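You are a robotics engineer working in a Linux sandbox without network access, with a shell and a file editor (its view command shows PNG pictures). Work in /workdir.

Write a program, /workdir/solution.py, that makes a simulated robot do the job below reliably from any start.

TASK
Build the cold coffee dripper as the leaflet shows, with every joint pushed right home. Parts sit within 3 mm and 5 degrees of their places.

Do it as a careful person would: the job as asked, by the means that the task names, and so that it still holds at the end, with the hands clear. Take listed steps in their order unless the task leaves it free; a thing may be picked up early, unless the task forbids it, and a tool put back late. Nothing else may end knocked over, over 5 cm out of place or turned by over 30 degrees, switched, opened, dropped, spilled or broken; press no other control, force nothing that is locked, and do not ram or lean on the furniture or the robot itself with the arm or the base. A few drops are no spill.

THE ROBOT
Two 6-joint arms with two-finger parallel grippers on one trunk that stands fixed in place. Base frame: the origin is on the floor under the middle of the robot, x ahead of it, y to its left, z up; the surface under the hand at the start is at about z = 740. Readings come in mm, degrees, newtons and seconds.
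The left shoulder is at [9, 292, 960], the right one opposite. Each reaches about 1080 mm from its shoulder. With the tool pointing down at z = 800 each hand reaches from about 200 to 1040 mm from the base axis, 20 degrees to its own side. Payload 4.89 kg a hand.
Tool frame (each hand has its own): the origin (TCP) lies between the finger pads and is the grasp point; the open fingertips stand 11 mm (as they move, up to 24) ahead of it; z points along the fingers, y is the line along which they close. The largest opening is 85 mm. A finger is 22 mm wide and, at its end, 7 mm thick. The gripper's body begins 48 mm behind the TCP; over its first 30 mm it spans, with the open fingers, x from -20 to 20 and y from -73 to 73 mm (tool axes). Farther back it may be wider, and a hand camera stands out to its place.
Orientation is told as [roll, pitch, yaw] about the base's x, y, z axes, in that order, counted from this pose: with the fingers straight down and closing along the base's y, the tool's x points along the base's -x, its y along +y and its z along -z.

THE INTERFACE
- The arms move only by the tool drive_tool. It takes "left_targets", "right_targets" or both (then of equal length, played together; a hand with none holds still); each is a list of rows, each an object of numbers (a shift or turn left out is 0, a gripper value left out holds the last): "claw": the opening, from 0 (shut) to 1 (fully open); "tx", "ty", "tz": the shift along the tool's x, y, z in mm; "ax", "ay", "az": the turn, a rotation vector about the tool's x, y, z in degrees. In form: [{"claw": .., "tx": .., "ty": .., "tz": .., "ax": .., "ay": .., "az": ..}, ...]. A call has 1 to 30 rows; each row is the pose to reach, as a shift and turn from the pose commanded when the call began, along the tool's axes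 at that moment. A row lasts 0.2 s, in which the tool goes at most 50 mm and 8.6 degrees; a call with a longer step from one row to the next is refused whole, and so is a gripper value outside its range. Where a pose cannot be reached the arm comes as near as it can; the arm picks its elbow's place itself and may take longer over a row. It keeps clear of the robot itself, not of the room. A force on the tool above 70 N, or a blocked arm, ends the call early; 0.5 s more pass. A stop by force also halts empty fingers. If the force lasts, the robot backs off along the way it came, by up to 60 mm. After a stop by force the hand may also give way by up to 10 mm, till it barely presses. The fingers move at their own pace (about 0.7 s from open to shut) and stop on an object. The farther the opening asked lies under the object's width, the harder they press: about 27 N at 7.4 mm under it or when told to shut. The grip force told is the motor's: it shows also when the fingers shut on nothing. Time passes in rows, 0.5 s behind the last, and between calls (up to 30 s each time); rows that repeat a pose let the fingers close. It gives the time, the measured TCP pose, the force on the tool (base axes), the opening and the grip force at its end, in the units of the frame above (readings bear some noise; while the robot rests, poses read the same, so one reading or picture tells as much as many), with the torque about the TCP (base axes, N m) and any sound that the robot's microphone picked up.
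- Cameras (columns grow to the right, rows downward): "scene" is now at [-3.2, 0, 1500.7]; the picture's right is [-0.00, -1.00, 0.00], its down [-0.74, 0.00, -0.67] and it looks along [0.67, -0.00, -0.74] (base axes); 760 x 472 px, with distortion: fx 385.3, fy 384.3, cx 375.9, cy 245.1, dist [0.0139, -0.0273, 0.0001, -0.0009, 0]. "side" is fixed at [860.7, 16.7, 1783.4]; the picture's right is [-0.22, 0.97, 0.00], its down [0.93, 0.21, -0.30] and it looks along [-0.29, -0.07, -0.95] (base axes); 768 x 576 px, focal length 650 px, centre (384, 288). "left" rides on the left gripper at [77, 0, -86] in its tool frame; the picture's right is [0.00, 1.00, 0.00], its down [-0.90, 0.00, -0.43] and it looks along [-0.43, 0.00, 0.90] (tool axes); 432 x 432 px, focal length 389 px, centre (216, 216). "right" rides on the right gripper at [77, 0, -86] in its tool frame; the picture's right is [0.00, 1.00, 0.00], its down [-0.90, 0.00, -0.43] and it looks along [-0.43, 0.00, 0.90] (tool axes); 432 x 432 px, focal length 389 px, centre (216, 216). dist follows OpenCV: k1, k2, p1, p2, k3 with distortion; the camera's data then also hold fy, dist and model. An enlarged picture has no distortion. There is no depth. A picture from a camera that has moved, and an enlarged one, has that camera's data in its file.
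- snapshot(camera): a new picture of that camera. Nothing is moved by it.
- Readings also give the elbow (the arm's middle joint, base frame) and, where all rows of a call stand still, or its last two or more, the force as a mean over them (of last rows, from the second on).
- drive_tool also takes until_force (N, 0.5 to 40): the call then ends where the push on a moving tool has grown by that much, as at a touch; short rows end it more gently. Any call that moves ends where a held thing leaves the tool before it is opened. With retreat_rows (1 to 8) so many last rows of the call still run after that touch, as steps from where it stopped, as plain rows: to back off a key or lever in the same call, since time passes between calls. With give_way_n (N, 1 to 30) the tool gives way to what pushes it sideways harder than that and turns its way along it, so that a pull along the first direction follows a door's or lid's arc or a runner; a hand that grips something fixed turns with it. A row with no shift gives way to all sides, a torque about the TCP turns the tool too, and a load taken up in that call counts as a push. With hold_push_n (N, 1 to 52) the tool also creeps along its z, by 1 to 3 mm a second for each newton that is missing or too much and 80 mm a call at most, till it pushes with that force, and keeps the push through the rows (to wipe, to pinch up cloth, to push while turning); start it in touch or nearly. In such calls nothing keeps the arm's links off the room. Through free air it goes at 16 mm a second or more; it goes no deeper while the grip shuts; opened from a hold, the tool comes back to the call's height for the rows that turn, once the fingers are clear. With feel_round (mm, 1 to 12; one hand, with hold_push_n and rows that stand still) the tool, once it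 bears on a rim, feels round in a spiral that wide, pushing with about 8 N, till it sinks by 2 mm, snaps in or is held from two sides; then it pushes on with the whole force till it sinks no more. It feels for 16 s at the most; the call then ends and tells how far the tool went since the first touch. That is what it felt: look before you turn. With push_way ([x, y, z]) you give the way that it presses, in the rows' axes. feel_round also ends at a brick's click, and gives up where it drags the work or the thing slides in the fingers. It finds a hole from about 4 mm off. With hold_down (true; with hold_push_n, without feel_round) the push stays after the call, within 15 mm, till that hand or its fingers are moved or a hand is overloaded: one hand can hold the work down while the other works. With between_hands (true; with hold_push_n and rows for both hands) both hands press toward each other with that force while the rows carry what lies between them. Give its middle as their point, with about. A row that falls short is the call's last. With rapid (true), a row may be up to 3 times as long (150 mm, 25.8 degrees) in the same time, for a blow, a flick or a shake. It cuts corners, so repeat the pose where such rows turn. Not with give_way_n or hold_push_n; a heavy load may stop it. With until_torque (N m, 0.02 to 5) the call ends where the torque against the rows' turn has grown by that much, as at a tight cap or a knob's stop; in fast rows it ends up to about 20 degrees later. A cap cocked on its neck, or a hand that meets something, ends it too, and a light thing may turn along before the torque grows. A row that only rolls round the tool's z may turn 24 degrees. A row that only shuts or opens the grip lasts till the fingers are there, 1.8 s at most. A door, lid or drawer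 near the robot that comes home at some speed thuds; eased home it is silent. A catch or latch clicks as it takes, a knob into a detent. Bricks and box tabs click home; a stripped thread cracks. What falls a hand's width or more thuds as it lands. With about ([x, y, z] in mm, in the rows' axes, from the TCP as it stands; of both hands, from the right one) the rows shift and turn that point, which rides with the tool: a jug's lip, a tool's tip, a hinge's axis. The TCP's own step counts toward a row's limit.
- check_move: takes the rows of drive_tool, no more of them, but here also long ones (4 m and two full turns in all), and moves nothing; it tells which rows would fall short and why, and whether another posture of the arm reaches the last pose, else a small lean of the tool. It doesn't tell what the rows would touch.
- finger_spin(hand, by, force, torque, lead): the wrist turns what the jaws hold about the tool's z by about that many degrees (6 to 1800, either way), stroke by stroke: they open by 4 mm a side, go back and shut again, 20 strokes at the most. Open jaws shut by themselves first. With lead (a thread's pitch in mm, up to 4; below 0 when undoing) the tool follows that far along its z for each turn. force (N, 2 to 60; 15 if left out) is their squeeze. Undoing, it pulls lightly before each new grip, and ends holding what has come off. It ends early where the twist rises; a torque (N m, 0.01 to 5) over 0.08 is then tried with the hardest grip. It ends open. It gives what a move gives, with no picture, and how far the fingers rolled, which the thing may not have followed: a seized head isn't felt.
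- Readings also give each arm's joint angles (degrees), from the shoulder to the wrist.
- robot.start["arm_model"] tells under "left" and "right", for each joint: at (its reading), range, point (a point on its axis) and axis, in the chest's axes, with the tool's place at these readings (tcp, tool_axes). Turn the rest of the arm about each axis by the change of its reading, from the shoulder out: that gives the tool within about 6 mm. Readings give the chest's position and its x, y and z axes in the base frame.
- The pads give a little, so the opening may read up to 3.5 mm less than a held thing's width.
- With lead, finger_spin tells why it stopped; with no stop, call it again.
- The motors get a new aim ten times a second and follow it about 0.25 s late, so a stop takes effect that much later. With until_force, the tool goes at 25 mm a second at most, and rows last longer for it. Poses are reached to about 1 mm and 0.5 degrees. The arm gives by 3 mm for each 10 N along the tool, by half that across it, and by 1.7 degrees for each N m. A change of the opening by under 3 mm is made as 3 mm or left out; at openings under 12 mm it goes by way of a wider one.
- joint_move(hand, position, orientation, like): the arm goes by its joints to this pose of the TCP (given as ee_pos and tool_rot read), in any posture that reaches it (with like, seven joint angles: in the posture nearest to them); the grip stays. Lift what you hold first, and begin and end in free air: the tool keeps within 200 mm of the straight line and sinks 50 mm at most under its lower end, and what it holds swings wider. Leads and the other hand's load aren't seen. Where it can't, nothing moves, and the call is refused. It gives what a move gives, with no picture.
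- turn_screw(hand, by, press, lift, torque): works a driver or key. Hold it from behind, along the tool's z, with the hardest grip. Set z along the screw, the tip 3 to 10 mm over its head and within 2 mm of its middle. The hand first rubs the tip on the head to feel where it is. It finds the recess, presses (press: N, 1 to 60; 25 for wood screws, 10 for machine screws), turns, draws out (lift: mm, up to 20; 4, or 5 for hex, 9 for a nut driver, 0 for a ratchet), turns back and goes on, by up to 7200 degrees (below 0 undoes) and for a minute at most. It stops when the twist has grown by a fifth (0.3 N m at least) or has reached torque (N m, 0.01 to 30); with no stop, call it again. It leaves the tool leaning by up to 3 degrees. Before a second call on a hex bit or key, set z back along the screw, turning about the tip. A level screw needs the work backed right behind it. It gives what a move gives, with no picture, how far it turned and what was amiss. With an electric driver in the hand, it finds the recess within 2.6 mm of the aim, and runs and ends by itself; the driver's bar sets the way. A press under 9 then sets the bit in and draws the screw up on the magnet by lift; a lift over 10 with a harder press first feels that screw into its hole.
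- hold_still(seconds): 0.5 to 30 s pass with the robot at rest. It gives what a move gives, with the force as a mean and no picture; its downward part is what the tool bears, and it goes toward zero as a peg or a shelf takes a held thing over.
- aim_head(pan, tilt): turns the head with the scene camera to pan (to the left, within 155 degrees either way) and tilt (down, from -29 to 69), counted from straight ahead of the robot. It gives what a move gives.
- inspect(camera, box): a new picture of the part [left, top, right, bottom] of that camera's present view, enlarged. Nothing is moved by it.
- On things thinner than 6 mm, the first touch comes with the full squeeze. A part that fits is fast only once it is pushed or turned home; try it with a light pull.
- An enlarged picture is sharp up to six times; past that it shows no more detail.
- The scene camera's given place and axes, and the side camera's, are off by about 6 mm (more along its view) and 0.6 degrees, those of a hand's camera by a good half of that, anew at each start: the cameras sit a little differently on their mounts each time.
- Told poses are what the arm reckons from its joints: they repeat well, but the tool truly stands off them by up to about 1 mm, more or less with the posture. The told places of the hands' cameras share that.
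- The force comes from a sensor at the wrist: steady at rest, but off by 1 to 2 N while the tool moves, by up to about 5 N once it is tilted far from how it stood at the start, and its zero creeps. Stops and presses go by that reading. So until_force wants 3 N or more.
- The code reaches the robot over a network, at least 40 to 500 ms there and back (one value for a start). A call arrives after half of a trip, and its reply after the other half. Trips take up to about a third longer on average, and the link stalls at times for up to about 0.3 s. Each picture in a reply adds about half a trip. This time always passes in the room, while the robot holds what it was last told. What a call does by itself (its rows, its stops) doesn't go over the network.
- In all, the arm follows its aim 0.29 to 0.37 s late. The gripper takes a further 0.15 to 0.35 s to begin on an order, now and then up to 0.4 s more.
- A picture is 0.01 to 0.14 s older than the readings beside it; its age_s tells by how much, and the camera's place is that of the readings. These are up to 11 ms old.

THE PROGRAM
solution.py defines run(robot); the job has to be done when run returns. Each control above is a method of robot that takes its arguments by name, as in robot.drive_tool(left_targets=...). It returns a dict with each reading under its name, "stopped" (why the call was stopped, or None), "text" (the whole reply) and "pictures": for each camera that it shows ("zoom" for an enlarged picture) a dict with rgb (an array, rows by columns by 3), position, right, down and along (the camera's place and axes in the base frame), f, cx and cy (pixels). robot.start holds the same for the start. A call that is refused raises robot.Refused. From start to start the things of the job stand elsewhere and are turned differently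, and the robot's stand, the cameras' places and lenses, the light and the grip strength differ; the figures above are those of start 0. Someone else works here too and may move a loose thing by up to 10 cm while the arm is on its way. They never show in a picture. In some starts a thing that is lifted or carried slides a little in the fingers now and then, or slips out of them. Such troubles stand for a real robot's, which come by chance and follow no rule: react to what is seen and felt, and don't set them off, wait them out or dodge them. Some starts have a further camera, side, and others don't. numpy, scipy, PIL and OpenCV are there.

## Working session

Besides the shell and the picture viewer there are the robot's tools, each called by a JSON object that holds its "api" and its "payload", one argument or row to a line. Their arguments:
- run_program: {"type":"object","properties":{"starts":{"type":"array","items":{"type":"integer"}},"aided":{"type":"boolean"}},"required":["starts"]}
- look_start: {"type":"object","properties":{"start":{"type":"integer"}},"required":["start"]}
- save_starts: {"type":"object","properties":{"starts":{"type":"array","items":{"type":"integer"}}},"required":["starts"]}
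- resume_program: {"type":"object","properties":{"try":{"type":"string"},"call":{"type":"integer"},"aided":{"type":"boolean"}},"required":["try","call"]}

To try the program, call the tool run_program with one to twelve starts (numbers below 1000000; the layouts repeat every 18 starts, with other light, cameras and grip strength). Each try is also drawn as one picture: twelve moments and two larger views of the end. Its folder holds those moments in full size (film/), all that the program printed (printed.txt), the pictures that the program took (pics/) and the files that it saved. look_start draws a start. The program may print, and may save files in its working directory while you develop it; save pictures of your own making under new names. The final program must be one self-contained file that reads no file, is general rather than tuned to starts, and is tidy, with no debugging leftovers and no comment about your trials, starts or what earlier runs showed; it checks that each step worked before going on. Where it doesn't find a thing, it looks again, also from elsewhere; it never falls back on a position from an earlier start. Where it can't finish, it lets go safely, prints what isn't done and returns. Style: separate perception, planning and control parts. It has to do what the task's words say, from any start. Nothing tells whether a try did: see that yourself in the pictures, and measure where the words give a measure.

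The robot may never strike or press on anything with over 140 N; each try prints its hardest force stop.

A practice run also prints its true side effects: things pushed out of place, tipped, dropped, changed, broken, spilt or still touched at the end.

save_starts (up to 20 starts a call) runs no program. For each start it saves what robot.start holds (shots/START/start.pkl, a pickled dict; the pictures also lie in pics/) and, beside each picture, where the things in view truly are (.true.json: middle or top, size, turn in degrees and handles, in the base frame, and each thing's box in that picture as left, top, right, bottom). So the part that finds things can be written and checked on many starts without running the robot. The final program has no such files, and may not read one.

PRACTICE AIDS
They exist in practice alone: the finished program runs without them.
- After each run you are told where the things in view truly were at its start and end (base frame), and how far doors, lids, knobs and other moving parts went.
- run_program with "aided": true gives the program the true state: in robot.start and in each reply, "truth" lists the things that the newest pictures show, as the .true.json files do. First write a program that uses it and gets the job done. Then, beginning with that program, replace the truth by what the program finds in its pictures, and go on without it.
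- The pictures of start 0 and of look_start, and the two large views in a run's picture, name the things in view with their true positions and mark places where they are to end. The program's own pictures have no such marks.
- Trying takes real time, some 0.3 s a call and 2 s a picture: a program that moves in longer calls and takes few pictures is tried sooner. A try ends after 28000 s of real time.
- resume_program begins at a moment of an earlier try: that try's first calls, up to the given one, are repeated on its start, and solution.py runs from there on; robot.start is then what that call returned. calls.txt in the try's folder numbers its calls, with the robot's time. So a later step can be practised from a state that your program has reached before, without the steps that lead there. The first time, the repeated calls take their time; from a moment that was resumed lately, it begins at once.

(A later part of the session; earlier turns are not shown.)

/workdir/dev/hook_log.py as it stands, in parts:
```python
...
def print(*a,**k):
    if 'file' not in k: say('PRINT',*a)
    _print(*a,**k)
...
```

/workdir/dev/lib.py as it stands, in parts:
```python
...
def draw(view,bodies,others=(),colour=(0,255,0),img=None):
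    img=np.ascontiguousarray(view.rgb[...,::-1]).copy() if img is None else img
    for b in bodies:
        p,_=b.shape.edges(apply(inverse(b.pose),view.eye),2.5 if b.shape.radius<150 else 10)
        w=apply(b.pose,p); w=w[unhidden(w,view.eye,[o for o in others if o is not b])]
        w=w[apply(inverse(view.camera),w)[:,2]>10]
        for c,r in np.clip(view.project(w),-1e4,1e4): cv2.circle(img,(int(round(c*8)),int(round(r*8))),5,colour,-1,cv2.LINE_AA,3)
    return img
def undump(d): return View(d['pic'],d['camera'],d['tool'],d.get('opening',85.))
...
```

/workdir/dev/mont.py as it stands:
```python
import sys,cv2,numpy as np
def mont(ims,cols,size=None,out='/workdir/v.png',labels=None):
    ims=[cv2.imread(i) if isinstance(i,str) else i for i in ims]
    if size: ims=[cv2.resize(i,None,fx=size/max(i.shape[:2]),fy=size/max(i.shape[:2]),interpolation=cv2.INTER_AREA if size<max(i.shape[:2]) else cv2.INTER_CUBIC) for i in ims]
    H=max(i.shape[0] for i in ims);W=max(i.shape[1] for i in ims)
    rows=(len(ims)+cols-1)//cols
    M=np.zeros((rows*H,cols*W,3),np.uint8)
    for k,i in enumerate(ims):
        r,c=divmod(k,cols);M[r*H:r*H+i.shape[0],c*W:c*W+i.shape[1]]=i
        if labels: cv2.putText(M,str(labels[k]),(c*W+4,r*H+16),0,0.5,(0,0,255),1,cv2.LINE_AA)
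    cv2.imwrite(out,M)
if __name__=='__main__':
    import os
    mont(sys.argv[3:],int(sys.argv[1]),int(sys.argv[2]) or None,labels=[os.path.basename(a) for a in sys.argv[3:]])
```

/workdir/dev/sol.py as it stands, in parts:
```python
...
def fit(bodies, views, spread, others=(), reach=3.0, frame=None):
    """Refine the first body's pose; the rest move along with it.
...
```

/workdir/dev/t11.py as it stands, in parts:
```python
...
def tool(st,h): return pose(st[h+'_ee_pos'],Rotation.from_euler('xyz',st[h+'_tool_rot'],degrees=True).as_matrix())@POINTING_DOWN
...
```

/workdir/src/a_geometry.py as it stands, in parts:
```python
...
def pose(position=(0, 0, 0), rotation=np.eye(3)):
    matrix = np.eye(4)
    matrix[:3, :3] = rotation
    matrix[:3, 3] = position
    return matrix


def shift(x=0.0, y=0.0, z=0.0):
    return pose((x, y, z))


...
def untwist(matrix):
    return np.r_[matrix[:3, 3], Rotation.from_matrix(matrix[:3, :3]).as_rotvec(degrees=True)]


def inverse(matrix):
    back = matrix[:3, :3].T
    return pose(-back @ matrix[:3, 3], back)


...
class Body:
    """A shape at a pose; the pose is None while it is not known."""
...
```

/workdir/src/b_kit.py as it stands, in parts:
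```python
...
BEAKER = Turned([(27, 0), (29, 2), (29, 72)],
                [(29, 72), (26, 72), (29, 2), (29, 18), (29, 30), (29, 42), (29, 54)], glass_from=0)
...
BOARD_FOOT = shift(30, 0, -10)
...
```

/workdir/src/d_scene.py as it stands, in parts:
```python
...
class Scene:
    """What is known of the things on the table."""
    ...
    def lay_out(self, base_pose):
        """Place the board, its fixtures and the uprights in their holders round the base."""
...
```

```bash
cd /workdir && tail -3 runs/008_start0/calls.txt | cut -c1-400; tail -3 runs/008_start3/calls.txt | cut -c1-400; grep -v "^ *File\|^    " runs/008_start3/log.txt | sed 's/| left joints[^]]*]//' | tail -18 | cut -c1-200
```

```text
193 390.8 s drive_tool
194 392.8 s drive_tool
195 394.6 s drive_tool
95 204.2 s drive_tool
96 206.1 s drive_tool
97 208.0 s drive_tool
 146.4 c65 plan beaker L cost 2.1 lean 0 open 85
 156.1 c68 recheck beaker 0.83 at [626.3 193.1 786.4] tilt 0.1 err [0.3 0.1 0.4] true tilt 0 moved [ 0.  -0.5  0.2]
 162.2 c71 gripped beaker 57.5 39.4 [-0.1  0.2  0.3]
 167.2 c74 held beaker w 57.5 sup 0.71 slid [ 1.1 -0.2 -2.1 -0.  -0.5 -0. ] tower 0.93 [ 0.4  0.2  0.4 -0.   0.   0. ]
 169.1 c75 hover beaker off [ 0.1 -0.7  9.7] [-0.2 -0.1 -0. ] F [ 0.   0.1 -1.1] w 57.5 
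 170.7 c76 touch beaker off [ 0.3 -0.5  7.2] [-0.2 -0.1 -0. ] F [ 1.   0.1 -1.4] w 57.5  stopped in row 5 (left hand): the force on the tool changed by as much as was asked; the commanded pose now lie
 173.0 c77 push beaker off [ 0.2 -0.4  6. ] [-0.4 -0.  -0. ] F [-0.8  2.2 13.7] w 57.5 
 175.3 c78 push beaker off [ 0.9 -0.3  2.4] [-0.4  0.1 -0.1] F [-4.7  4.1 28.3] w 57.5 
 187.0 c85 tower beaker 0.86 part 0.72 off [ 0.7 -0.7  0.3 -0.2  0.  -0. ] at [650.   -3.9 802. ] tilt 0.2 err [-0.   0.1 -0. ] true tilt 0
 194.2 c89 measure right tall upright 0.95 at [634.4 248.1 807.8] tilt 0.2 err [-0.6  0.1  0.8] true tilt 0 moved [-0.1  0.4  1.6]
 194.2 c89 plan right tall upright L cost 2.2 lean 0 open 82.6
 198.1 c92 recheck right tall upright 0.91 at [634.5 248.1 807.8] tilt 0.1 err [-0.5  0.1  0.8] true tilt 0 moved [ 0.2 -0.1 -0. ]
 204.2 c95 gripped right tall upright 56.1 39.5 [ 0.1  0.4 -0.2]
 208.0 c97 SOUND left joints allow a turn about the tool's z of: [270.0, -70.0] heard: thud stopped in row 6 (left hand): the held thing left the tool; the commanded pose is now the measured one
 208.0 c97 PRINT right tall upright: the left hand did not arrive (stopped in row 6 (left hand): the held thing left the tool; the commanded pose is now the measured one)
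 208.0 c97 PRINT Traceback (most recent call last):
TypeError: 'NoneType' object is not subscriptable
```

View /workdir/runs/008_start0/film.png

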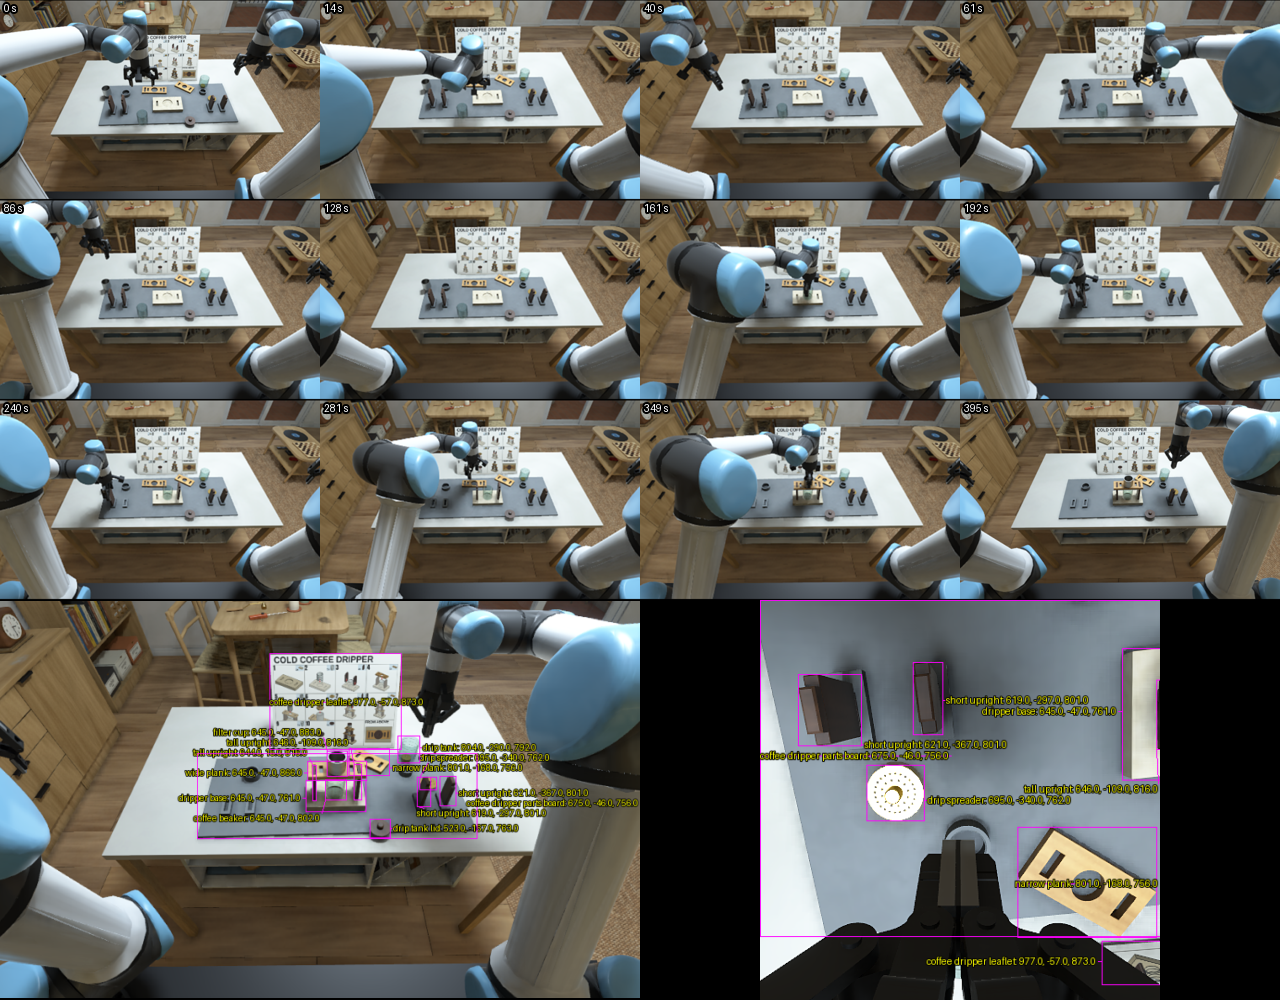

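```bash
cd /workdir && cat >> dev/lib.py <<'E'
def scene_of(e):
    s=Scene(); s.lay_out(e['board']@inverse(BOARD_FOOT)); s.leaflet.pose=e['leaflet']
    for n,p in s.parts.items(): p.pose=e['poses'][n]; p.mounted=n in e['mounted']
    return s
def overlay(e):
    s=scene_of(e); out=[]
    for d in e['views']:
        v=undump(d); bodies=[p for p in s.tower if p.name!=e['part']]; img=None
        own=[]
        if e['part']:
            f=e['fits'][1 if e['kind']=='tower' else 0][0]
            if f is not None: own=[Body(s.parts[e['part']].shape,f)]
        if e['kind'] in('held','tower'): img=draw(v,bodies,bodies+own,(255,0,255))
        elif not own: img=draw(v,[p for p in s.parts.values() if p.pose is not None],[],(255,0,255))
        out.append(draw(v,own,bodies,img=img))
    return out
E
cat > dev/show.py <<'E'
"""show.py RUN kinds [part] [cols] [size] [from time]"""
exec(open('/workdir/dev/lib.py').read())
a=sys.argv[1:]+[None]*5
L=pickle.load(open(glob.glob(f'/workdir/runs/*{a[0]}')[-1]+'/log.pkl','rb'));ims=[];lab=[]
for e in L:
    if e['kind'] in a[1].split(',') and 'views' in e and (a[2] in(None,'-') or a[2] in (e['part'] or '')) and e['t']>=float(a[5] or 0):
        o=overlay(e) if not os.environ.get('RAW') else [d['pic']['rgb'][...,::-1] for d in e['views']]; ims+=o; lab+=[f"{e['t']:.0f} {e['kind']} {e['part']} {[round(f[1],2) for f in e['fits']]}"]*len(o)
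c=int(a[3] or 4);n=c*int(os.environ.get('ROWS',3)); mont(ims[:n],c,int(a[4] or 432),labels=lab[:n])
E
python3 dev/show.py 008_start0 held,tower - 4 480
```

```text
(no output)
```

View /workdir/v.png

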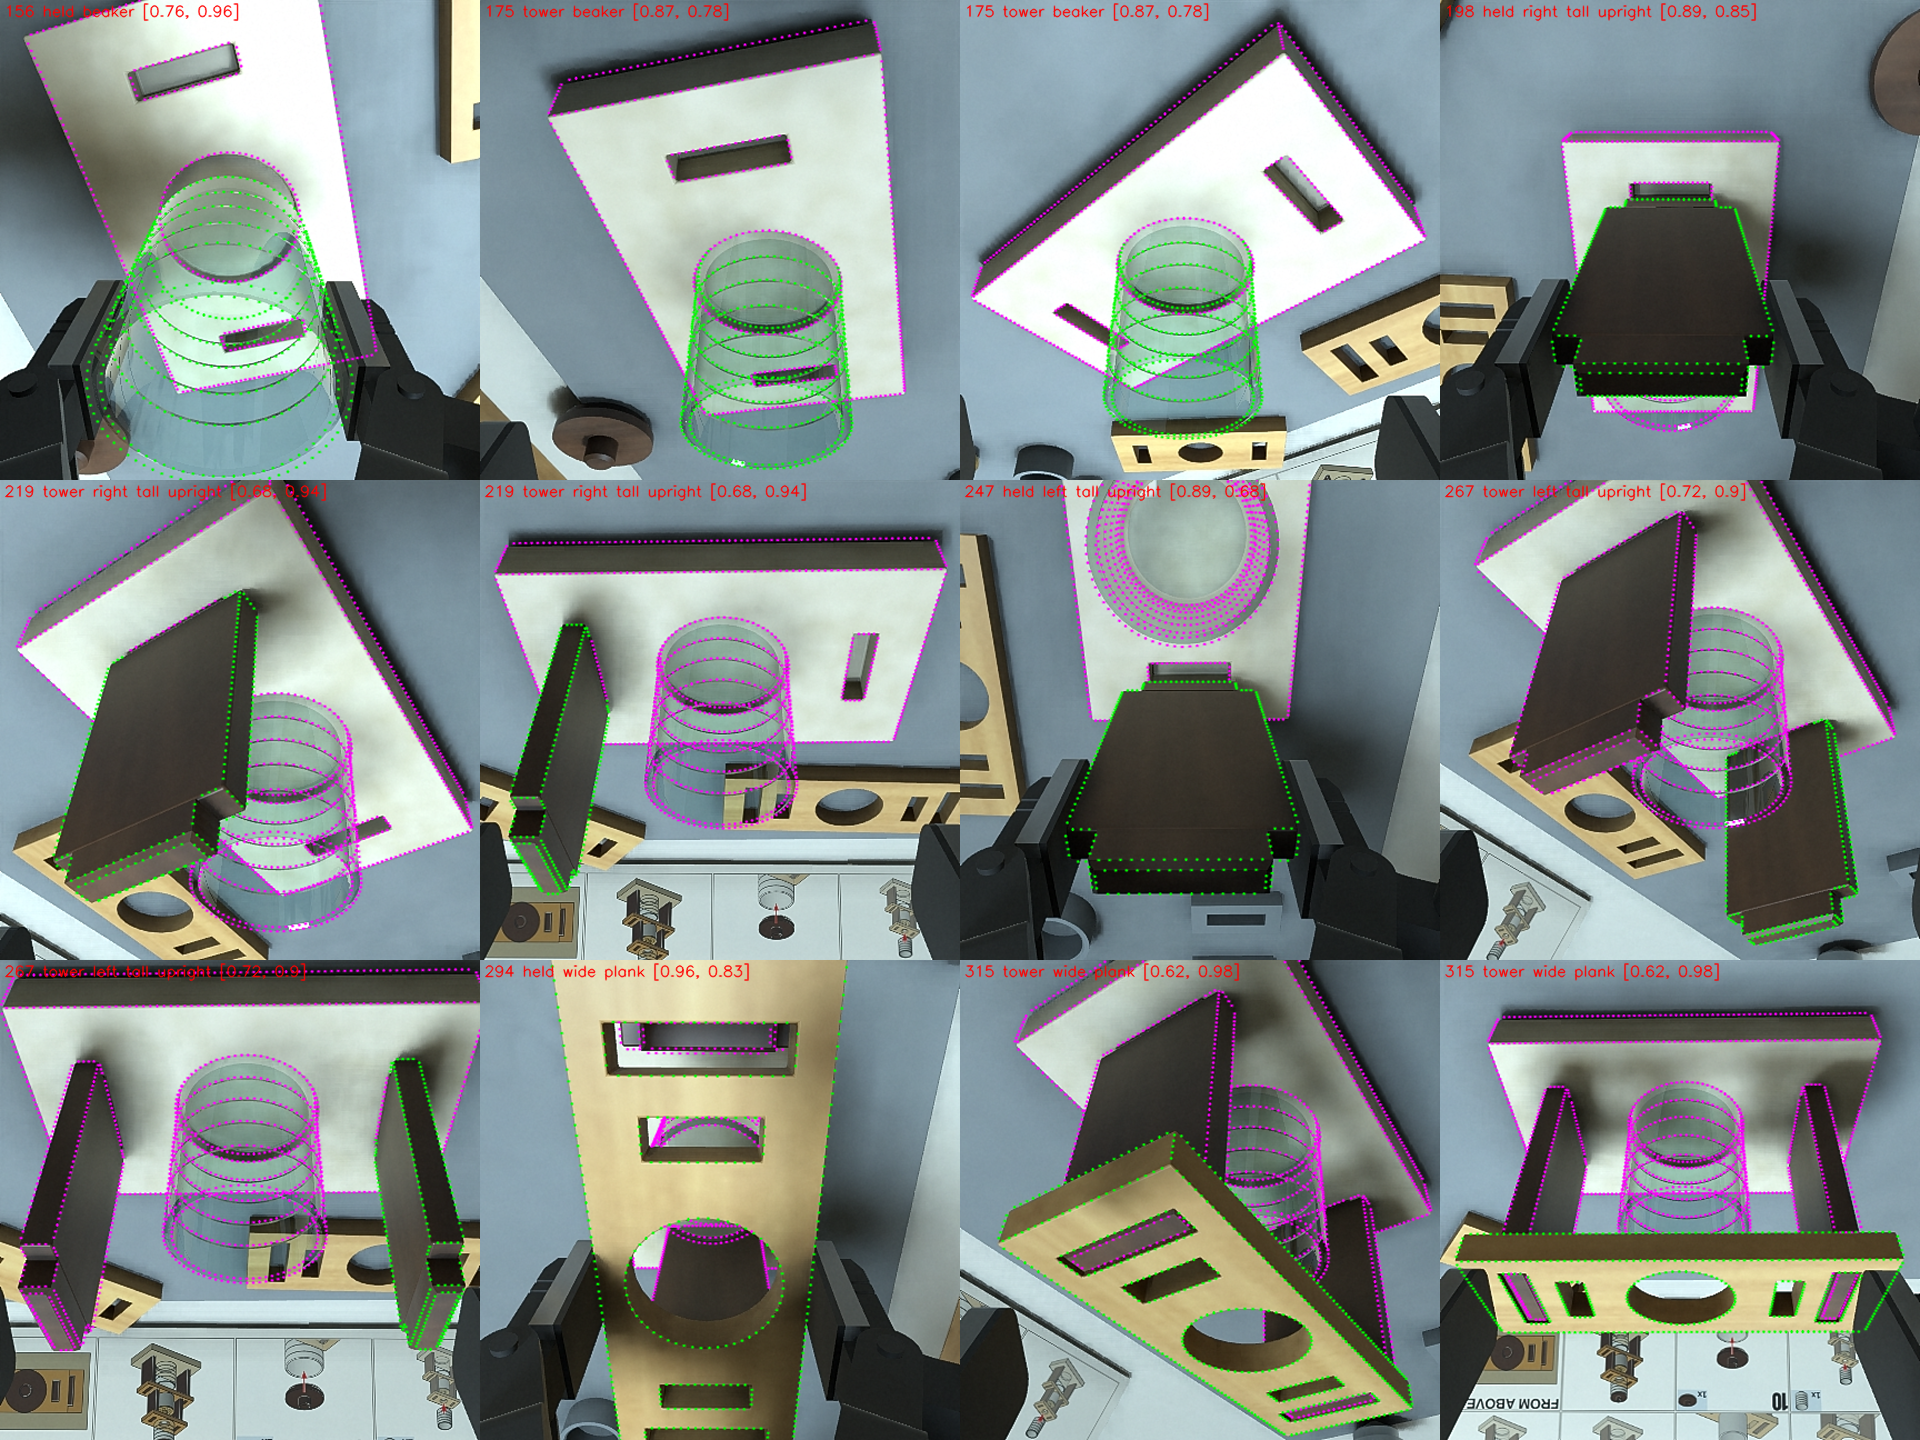

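```bash
cd /workdir && cat > dev/t15.py <<'E'
exec(open('/workdir/dev/lib.py').read())
ims=[]
for r in('008_start0','008_start3'):
    L=pickle.load(open(f'runs/{r}/log.pkl','rb'))
    e=[e for e in L if e['kind']=='held' and e['part']=='beaker'][0]; v=undump(e['views'][0])
    g=v.tool@e['load']
    for dz in(-3,-2,0,2):
        f=fit([Body(BEAKER,v.tool@shift(z=dz)@e['load'])],[v],(2,0.4,1,0.4,2,0.4),frame=v.tool,reach=2)
        print(dz,untwist(inverse(v.tool)@f.pose@inverse(e['load'])),f.support)
    ims+=[v.rgb[...,::-1],draw(v,[Body(BEAKER,g)])]
    if r=='008_start0':
        e=[e for e in L if e['kind']=='tower' and e['part']=='wide plank'][0]; x=e['views'][1]['pic']['rgb'][...,::-1]
        e=[e for e in L if e['kind']=='tower' and e['part']=='beaker'][0]; y=e['views'][0]['pic']['rgb'][...,::-1]
ims.insert(2,x);ims.append(y)
mont(ims,3,650)
E
python3 dev/t15.py
```

```text
-3 [ 0.92  0.33 -2.34  0.01 -0.43 -0.  ] 0.7591536641120911
-2 [ 0.83  0.33 -2.18 -0.02 -0.44 -0.  ] 0.7614261507987976
0 [ 0.24  0.27 -0.84 -0.05 -0.12 -0.  ] 0.7333983182907104
2 [-0.07  0.22 -0.29 -0.05 -0.17 -0.  ] 0.7283725142478943
-3 [ 0.31 -0.23 -2.02 -0.01  0.52  0.  ] 0.6731632947921753
-2 [ 1.1  -0.24 -2.05 -0.   -0.54  0.  ] 0.7106298804283142
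0 [ 0.44 -0.22 -0.59  0.06 -0.13  0.  ] 0.6989405155181885
2 [ 0.25 -0.21 -0.3   0.07 -0.17  0.  ] 0.7054170370101929
```

View /workdir/v.png

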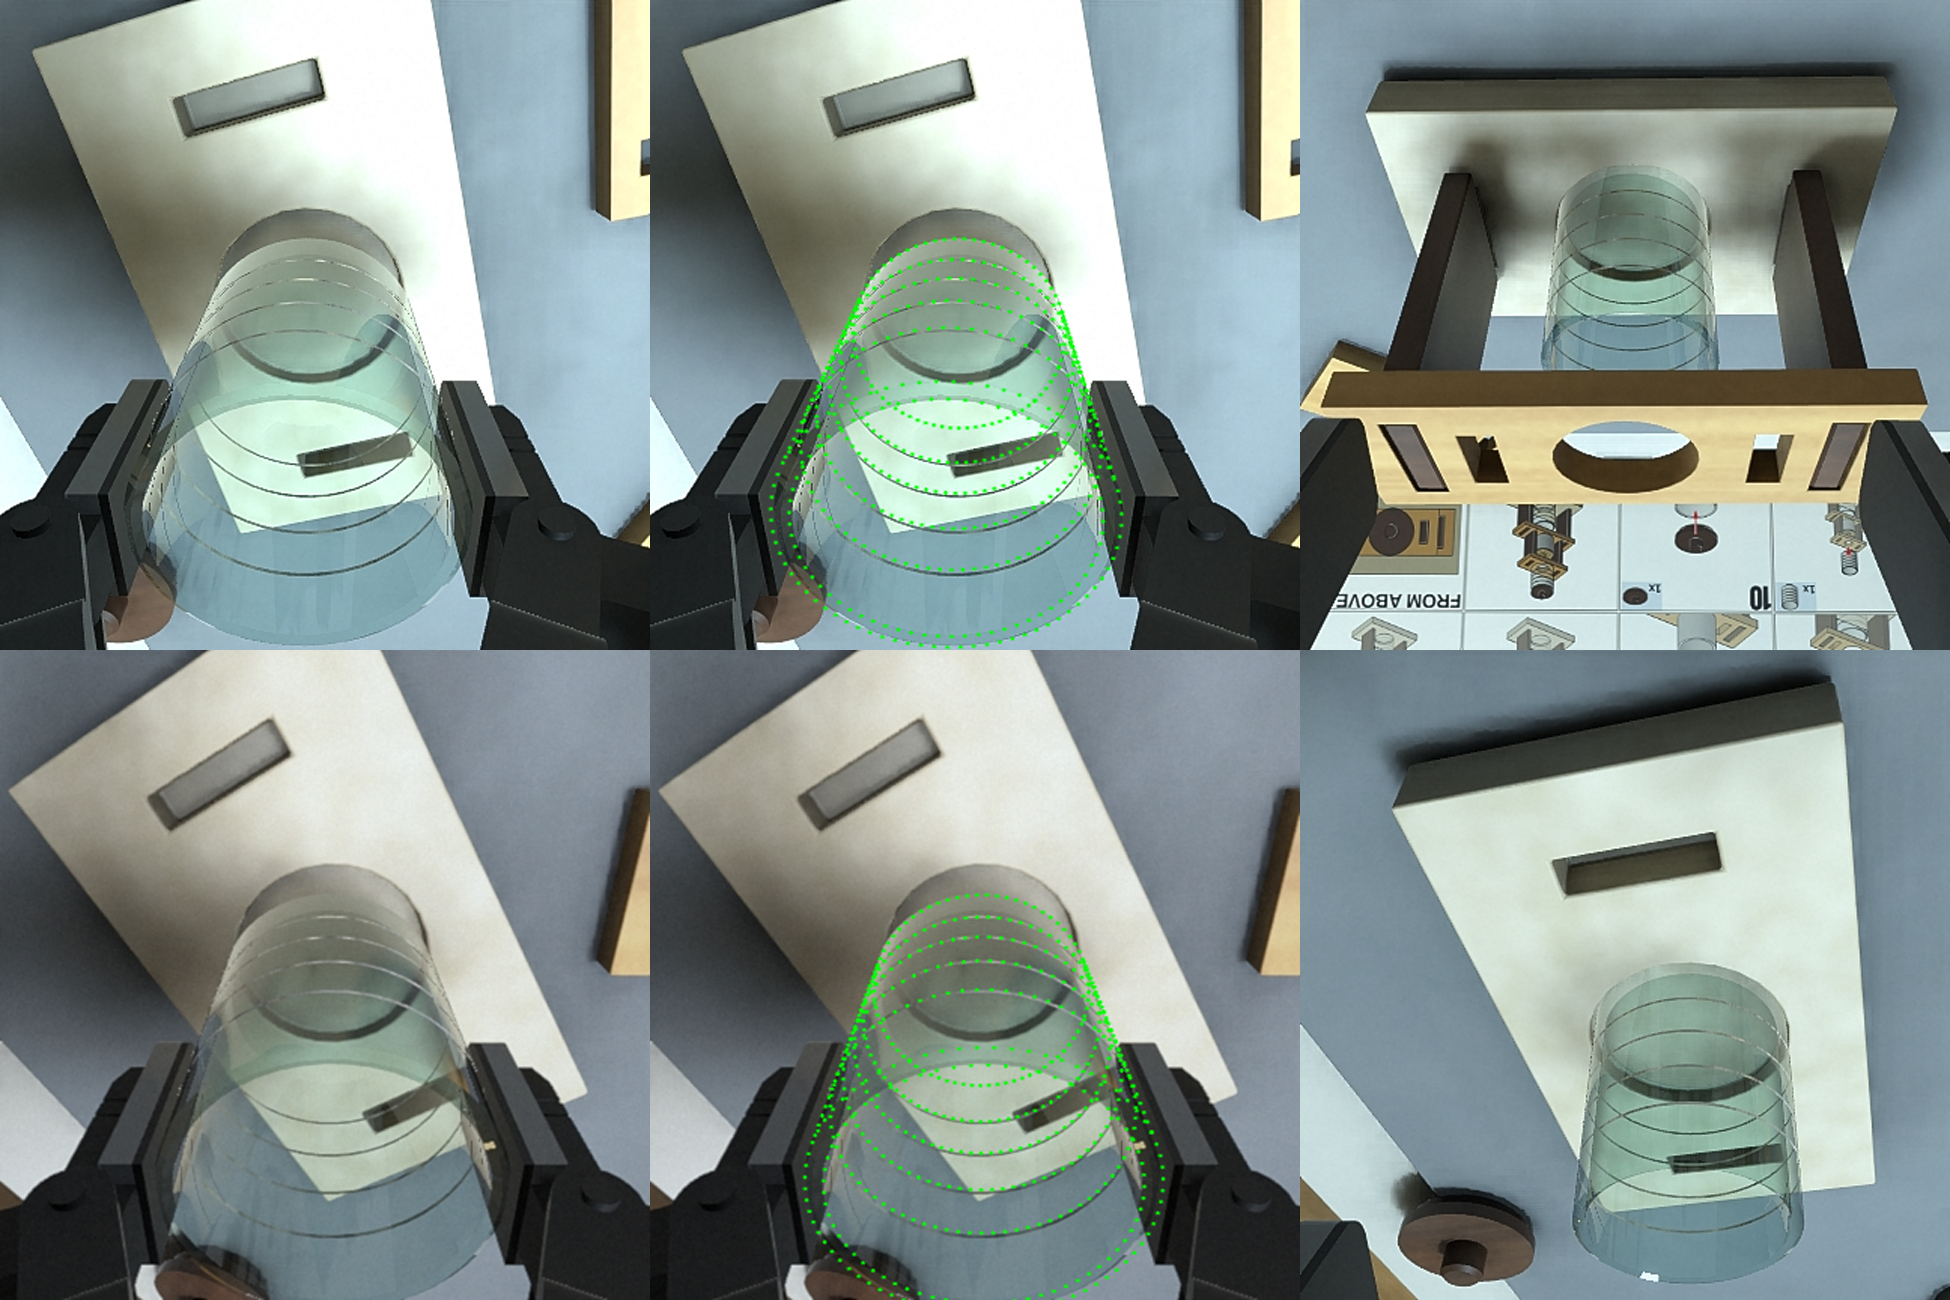

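```bash
cd /workdir && wc -l src/*.py && cat src/a_geometry.py src/b_kit.py
```

```text
  270 src/a_geometry.py
  113 src/b_kit.py
  289 src/c_perception.py
  160 src/d_scene.py
  230 src/e_planning.py
  127 src/f_control.py
  226 src/g_job.py
 1415 total
"""Build the cold coffee dripper of the leaflet with a two-armed robot.

The parts are found by laying their edges over the pictures of the head and hand cameras.
Each is gripped clear of its neighbours, measured again in the fingers, set into its seat
under force control, pressed home, and checked by sight before the next one is fetched.

Sections: geometry, the kit, perception, planning, control, the job.
Lengths are in mm, angles in degrees, forces in N. Poses are 4 x 4 matrices.
"""
from dataclasses import dataclass
from functools import cached_property
from itertools import product

import cv2
import numpy as np
from scipy.spatial.transform import Rotation


class Trouble(Exception):
    """A step did not go as planned."""


# ======================================================================================
# Geometry
# ======================================================================================

UP = np.array([0.0, 0.0, 1.0])


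def pose(position=(0, 0, 0), rotation=np.eye(3)):
    matrix = np.eye(4)
    matrix[:3, :3] = rotation
    matrix[:3, 3] = position
    return matrix


def shift(x=0.0, y=0.0, z=0.0):
    return pose((x, y, z))


def turn(x=0.0, y=0.0, z=0.0):
    """The pose of a rotation vector."""
    return pose(rotation=cv2.Rodrigues(np.radians(np.array([x, y, z], float)))[0])


def twist(six):
    """The pose of a shift and a rotation vector."""
    return shift(*six[:3]) @ turn(*six[3:])


def untwist(matrix):
    return np.r_[matrix[:3, 3], Rotation.from_matrix(matrix[:3, :3]).as_rotvec(degrees=True)]


def inverse(matrix):
    back = matrix[:3, :3].T
    return pose(-back @ matrix[:3, 3], back)


def apply(matrix, points):
    return np.asarray(points, float) @ matrix[:3, :3].T + matrix[:3, 3]


def unit(vectors):
    return vectors / np.maximum(np.linalg.norm(vectors, axis=-1, keepdims=True), 1e-9)


def angle_between(a, b):
    return np.degrees(np.arccos(np.clip(np.sum(unit(a) * unit(b), axis=-1), -1, 1)))


def grid(*axes):
    """All combinations of the given values, one to a row."""
    return np.stack(np.meshgrid(*axes, indexing="ij"), axis=-1).reshape(-1, len(axes)).astype(float)


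def rectangle(half_x, half_y, z, y=0.0):
    corners = [(-half_x, y - half_y, z), (half_x, y - half_y, z),
               (half_x, y + half_y, z), (-half_x, y + half_y, z)]
    return list(zip(corners, corners[1:] + corners[:1]))


def posts(half_x, half_y, low, high):
    return [((x, y, low), (x, y, high)) for x in (-half_x, half_x) for y in (-half_y, half_y)]


class Shape:
    """A rigid body whose origin lies in the middle of its foot, with z upward."""

    is_round = False

    def __init__(self, half_x, half_y, height, lines=(), circles=()):
        self.height = height
        self.half = np.array([half_x, half_y, height / 2])
        self.middle = np.array([0.0, 0.0, height / 2])
        self.radius = np.linalg.norm(self.half)
        self.lines, self.circles = list(lines), list(circles)
        self.hull = grid(np.linspace(-half_x, half_x, 7), np.linspace(-half_y, half_y, 9), (0, height))
        self._creases = {}

    def contains(self, points):
        """Which points lie in opaque material."""
        return (np.abs(points - self.middle) < self.half - 0.05).all(axis=-1)

    def distance(self, points):
        """How far the points lie outside the body; negative inside."""
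        beyond = np.abs(points - self.middle) - self.half
        return np.linalg.norm(np.maximum(beyond, 0), axis=-1) + np.minimum(beyond.max(axis=-1), 0)

    def difference(self, a, b):
        """How far (mm) the body's outline at one pose lies from that at another."""
        between = inverse(a) @ b
        turned = np.arccos(min(np.abs(np.diag(between)[:3]).min(), 1))
        return np.linalg.norm(apply(between, self.middle) - self.middle) + turned * self.radius

    def contours(self, eye):
        """The lines along which curved faces turn away from the eye."""
        return []

    def edges(self, eye, gap):
        """Points at about that gap along the edges that the eye can see, and their tangents."""
        if gap not in self._creases:
            self._creases[gap] = ([self._along_line(line, gap) for line in self.lines]
                                  + [self._along_circle(circle, gap) for circle in self.circles])
        runs = self._creases[gap] + [self._along_line(line, gap) for line in self.contours(eye)]
        points, tangents = (np.vstack(column) for column in zip(*runs))
        seen = ~self.hides(points, eye)
        return points[seen], tangents[seen]

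    def hides(self, points, eye):
        """Which points the body hides from the eye."""
        rays = unit(eye - points) + 1e-9
        a, b = ((self.middle + side * self.half - points) / rays for side in (-1, 1))
        enter = np.maximum(np.minimum(a, b).max(axis=1), 0.4)
        leave = np.maximum(a, b).min(axis=1)
        hidden = leave > enter
        steps = enter[hidden, None] + (leave - enter)[hidden, None] * np.linspace(0.05, 0.99, 24) ** 2
        hidden[hidden] = self.contains(points[hidden, None] + rays[hidden, None] * steps[..., None]).any(axis=1)
        return hidden

    @staticmethod
    def _along_line(line, gap):
        start, end = np.array(line, float)
        count = max(1, round(np.linalg.norm(end - start) / gap))
        share = (np.arange(count) + 1) / (count + 1)
        return start + share[:, None] * (end - start), np.tile(unit(end - start), (count, 1))

    @staticmethod
    def _along_circle(circle, gap):
        radius, z = circle
        angles = np.linspace(0, 2 * np.pi, max(8, round(2 * np.pi * radius / gap)), endpoint=False)
        cos, sin, zero = np.cos(angles), np.sin(angles), np.zeros_like(angles)
        return np.c_[radius * cos, radius * sin, zero + z], np.c_[-sin, cos, zero]


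class Block(Shape):
    def __init__(self, half_x, half_y, height):
        super().__init__(half_x, half_y, height, rectangle(half_x, half_y, height)
                         + rectangle(half_x, half_y, 0) + posts(half_x, half_y, 0, height))


class Plate(Block):
    """A block with a round hole (radius, depth) and pairs of slots (y, half x, half y, depth)."""

    def __init__(self, half_x, half_y, height, hole, slots):
        super().__init__(half_x, half_y, height)
        self.hole, self.slots = hole, slots
        self.circles = [(hole[0], height)]
        for y, slot_x, slot_y, _ in slots:
            self.lines += rectangle(slot_x, slot_y, height, y) + rectangle(slot_x, slot_y, height, -y)

    def contains(self, points):
        x, y, below = np.abs(points[..., 0]), np.abs(points[..., 1]), self.height - points[..., 2]
        hollow = (np.hypot(x, y) < self.hole[0] + 0.05) & (below < self.hole[1] + 0.05)
        for at, slot_x, slot_y, depth in self.slots:
            hollow |= (x < slot_x + 0.05) & (np.abs(y - at) < slot_y + 0.05) & (below < depth + 0.05)
        return super().contains(points) & ~hollow


class Upright(Shape):
    """A board, wide along x, with a chamfered tenon at either end."""

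    HALF_THICK, TENON, CHAMFER = 5.0, 11.5, 1.5

    def __init__(self, half_width, half_tenon, height):
        thick, tenon, chamfer = self.HALF_THICK, self.TENON, self.CHAMFER
        lines = posts(half_width, thick, tenon, height - tenon)
        for end, inward in ((0, 1), (height, -1)):
            neck, shoulder = end + inward * chamfer, end + inward * tenon
            lines += rectangle(half_tenon - chamfer, thick - chamfer, end)
            lines += rectangle(half_tenon, thick, neck) + posts(half_tenon, thick, neck, shoulder)
            for inner, outer in ((half_tenon, half_width), (-half_tenon, -half_width)):
                lines += [((outer, -thick, shoulder), (outer, thick, shoulder))]
                lines += [((inner, y, shoulder), (outer, y, shoulder)) for y in (-thick, thick)]
        super().__init__(half_width, thick, height, lines)
        self.half_tenon = half_tenon

    def contains(self, points):
        x, y = np.abs(points[..., 0]), np.abs(points[..., 1])
        from_end = self.half[2] - np.abs(points[..., 2] - self.half[2])
        cut = np.maximum(self.CHAMFER - from_end, 0) + 0.05
        in_tenon = (x < self.half_tenon - cut) & (y < self.HALF_THICK - cut)
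        return super().contains(points) & (in_tenon | (from_end > self.TENON + 0.05))


class Turned(Shape):
    """A body of revolution with an outer profile of (radius, z) and a bore (radius, floor).

    Above the height `glass_from` it can be seen through.
    """

    is_round = True

    def __init__(self, profile, circles, bore=(0, np.inf), glass_from=np.inf):
        self.profile, self.bore, self.glass_from = np.array(profile, float), bore, glass_from
        widest = self.profile[:, 0].max()
        super().__init__(widest, widest, self.profile[-1, 1], circles=circles)
        self.bands = [(a, b) for a, b in zip(self.profile, self.profile[1:]) if b[1] - a[1] > 2.5]
        self.hull = np.vstack([self._along_circle(corner, 8)[0] for corner in profile])

    def contains(self, points):
        r, z = np.hypot(points[..., 0], points[..., 1]), points[..., 2]
        outer = np.interp(z, self.profile[:, 1], self.profile[:, 0], left=0, right=0)
        hollow = (r < self.bore[0] + 0.1) & (z > self.bore[1])
        return (r < outer - 0.1) & (z < self.glass_from) & ~hollow

    def distance(self, points):
        r, z = np.hypot(points[..., 0], points[..., 1]), points[..., 2]
        nearest = np.inf
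        for (r0, z0), (r1, z1) in self.bands:
            out, up = r - max(r0, r1), np.maximum(z0 - z, z - z1)
            nearest = np.minimum(nearest, np.hypot(np.maximum(out, 0), np.maximum(up, 0))
                                 + np.minimum(np.maximum(out, up), 0))
        return nearest

    def difference(self, a, b):
        return np.linalg.norm(apply(a, self.middle) - apply(b, self.middle)) + (
            np.radians(angle_between(a[:3, 2], b[:3, 2])) * self.radius)

    def contours(self, eye):
        lines, bearing, reach = [], np.arctan2(eye[1], eye[0]), np.hypot(eye[0], eye[1]) + 1e-6
        for (r0, z0), (r1, z1) in self.bands:
            cosine = (r0 + (r1 - r0) / (z1 - z0) * (eye[2] - z0)) / reach
            if abs(cosine) < 0.75:
                for angle in bearing + np.arccos(cosine) * np.array([-1, 1]):
                    cos, sin = np.cos(angle), np.sin(angle)
                    lines.append(((r0 * cos, r0 * sin, z0), (r1 * cos, r1 * sin, z1)))
        return lines


@dataclass(eq=False)
class Body:
    """A shape at a pose; the pose is None while it is not known."""
    shape: Shape
    pose: np.ndarray = None

    @property
    def middle(self):
        return apply(self.pose, self.shape.middle)

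    def surroundings(self, margin):
        """Points that lie by the margin outside the body."""
        return apply(self.pose, self.shape.hull + margin * unit(self.shape.hull - self.shape.middle))

    def distance(self, points):
        return self.shape.distance(apply(inverse(self.pose), points))

    def hides(self, points, eye):
        into = inverse(self.pose)
        return self.shape.hides(apply(into, points), apply(into, eye))


# ======================================================================================
# The kit. The base's frame has x across it, away from the robot, and y along it.
# ======================================================================================

BASE = Plate(52, 88, 22, hole=(30, 6), slots=[(62, 20.4, 5.4, 14)])
WIDE_PLANK = Plate(29, 80, 12, hole=(21.6, 12), slots=[(62, 20.4, 5.4, 12), (42, 14.4, 5.4, 12)])
NARROW_PLANK = Plate(29, 60, 12, hole=(16.1, 12), slots=[(42, 14.4, 5.4, 12)])
TALL_UPRIGHT = Upright(27.8, 20, 111)
SHORT_UPRIGHT = Upright(21.8, 14, 99)
BEAKER = Turned([(27, 0), (29, 2), (29, 72)],
                [(29, 72), (26, 72), (29, 2), (29, 18), (29, 30), (29, 42), (29, 54)], glass_from=0)
CUP = Turned([(3, 0), (17.5, 8), (19.5, 8), (21, 9.5), (21, 20), (25.5, 20), (25.5, 65)],
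             [(25.5, 65), (22.1, 65), (25.5, 20), (21, 9.5)], bore=(22.1, 23))
TANK = Turned([(2, 0), (4, 7), (14, 7), (15.5, 8.5), (15.5, 19), (27.5, 19), (29, 20.5), (29, 85)],
              [(29, 85), (26, 85), (29, 20.5), (15.5, 19), (15.5, 8.5),
               (29, 38), (29, 50), (29, 62), (29, 74)], glass_from=19)
SPREADER = Turned([(20.4, 0), (21.6, 1.2), (21.6, 7), (25.5, 7), (25.5, 10), (7, 10), (7, 23), (6, 24)],
                  [(25.5, 10), (25.5, 7), (21.6, 1.2), (7, 10), (7, 23), (6, 24)])
LID = Turned([(24.3, 0), (25.5, 1.2), (25.5, 7), (29, 7), (29, 13), (9, 13), (9, 25), (7, 27)],
             [(29, 13), (29, 7), (25.5, 1.2), (9, 13), (9, 25), (7, 27)])

# The tilts in which a round part may come to rest when it does not stand upright.
RESTING_TILTS = {BEAKER: (10, 20, 82, 90, 98), CUP: (10, 20, 56, 66, 78, 90, 100, 180),
                 TANK: (10, 20, 62, 72, 82, 90, 98, 180),
                 SPREADER: (11, 22, 33, 145, 160, 180), LID: (11, 22, 33, 145, 160, 180)}

TABLE_Z = 740.0
TABLE = Block(600, 900, 30)
BOARD = Block(160, 390, 10)
HOLDER = Block(32, 14, 12.3)
CUP_RING = Turned([(26.7, 0), (26.7, 22)], [(26.7, 22), (21.7, 22)], bore=(21.7, 0))
TANK_RING = Turned([(21.2, 0), (21.2, 22)], [(21.2, 22), (16.2, 22)], bore=(16.2, 0))
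HOLDER_YS = {TALL_UPRIGHT: (250, 320), SHORT_UPRIGHT: (-250, -320)}
HOLDER_X = -30

# The parts board and what is fixed to it, in the frame of the base as it lies at first.
BOARD_FOOT = shift(30, 0, -10)
FIXTURES = ([(CUP_RING, shift(100, 260)), (TANK_RING, shift(100, -260))]
            + [(HOLDER, shift(HOLDER_X, y)) for ys in HOLDER_YS.values() for y in ys])

# The leaflet is a card that leans back; its frames of pictures make it easy to find.
LEAFLET = Shape(4, 210, 300, [((-4, y, 7), (-4, y, 269.6)) for y in (-201, -100.5, 0, 100.5, 201)]
                + [((-4, -201, z), (-4, 201, z)) for z in (7, 94.6, 182, 269.6)]
                + [((-4, -210, z), (-4, 210, z)) for z in (0, 300)]
                + [((-4, y, 0), (-4, y, 300)) for y in (-210, 210)])
LEAFLET_LEAN = turn(y=30) @ shift(4)


@dataclass(eq=False)
class Part(Body):
    """A piece of the dripper.

    seat: its final pose in the base's frame. entry: how deep its joint is.
    rests_on: the names of the parts that take it. press_at: the (y, finger opening) of the places
    on its top where it is pressed home.
    """
    name: str = ""
    seat: np.ndarray = None
    entry: float = 0.0
    rests_on: tuple = ()
    press_at: tuple = ((0, 0),)
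    mounted: bool = False


def new_kit():
    """The parts by name, in the order of the leaflet."""
    tall, short = ("right tall upright", "left tall upright"), ("left short upright", "right short upright")
    rows = [
        ("base", BASE, shift(), 0, (), ()),
        ("beaker", BEAKER, shift(z=16), 6, ("base",), ((0, 48),)),
        (tall[0], TALL_UPRIGHT, shift(0, -62, 10.5), 11.5, ("base",), ((0, 0),)),
        (tall[1], TALL_UPRIGHT, shift(0, 62, 10.5), 11.5, ("base",), ((0, 0),)),
        ("wide plank", WIDE_PLANK, shift(z=110), 11.5, tall, ((-62, 0), (62, 0))),
        ("filter cup", CUP, shift(z=102), 20, ("wide plank",), ((0, 41),)),
        ("spreader", SPREADER, shift(z=160), 7, ("filter cup",), ((0, 0),)),
        (short[0], SHORT_UPRIGHT, shift(0, 42, 110.5), 11.5, ("wide plank",), ((0, 0),)),
        (short[1], SHORT_UPRIGHT, shift(0, -42, 110.5), 11.5, ("wide plank",), ((0, 0),)),
        ("narrow plank", NARROW_PLANK, shift(z=198), 11.5, short, ((-42, 0), (42, 0))),
        ("tank", TANK, shift(z=191), 19, ("narrow plank",), ((0, 48),)),
        ("lid", LID, shift(z=269), 7, ("tank",), ((0, 0),)),
    ]
    return {name: Part(shape, None, name, *rest) for name, shape, *rest in rows}


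@dataclass
class Hold:
    """How a shape is gripped: across `width`, at `height`, with the fingertips `depth` beyond that.

    `leans` are the angles by which the tool may lean from the part's axis about its closing line.
    """
    width: float
    height: float
    depth: float
    leans: tuple


STEEP, ANY_SLANT = (0, -12, 12), (0, -15, 15, -30, 30, -45, 45, -60, 60)
HOLDS = {BEAKER: Hold(58, 58, 20, ANY_SLANT), CUP: Hold(51, 50, 20, ANY_SLANT), TANK: Hold(58, 70, 20, ANY_SLANT),
         TALL_UPRIGHT: Hold(55.6, 88, 14, ANY_SLANT), SHORT_UPRIGHT: Hold(43.6, 76, 14, ANY_SLANT),
         WIDE_PLANK: Hold(58, 6, 4, STEEP), NARROW_PLANK: Hold(58, 6, 4, STEEP),
         SPREADER: Hold(14, 17, 5.5, STEEP), LID: Hold(18, 20, 5.5, STEEP)}

# The gripper, in the tool's frame.
FULL_OPENING, FINGER_WIDTH = 85.0, 22.0
POINTING_DOWN = turn(y=180)
HAND_CAMERA = shift(77, 0, -86) @ turn(y=-25.5) @ turn(z=90)


def fingertip(opening):
    """How far the fingertips stand ahead of the TCP."""
    return np.sqrt(57.5 ** 2 - (opening / 2 - 5.5) ** 2) - 33
```

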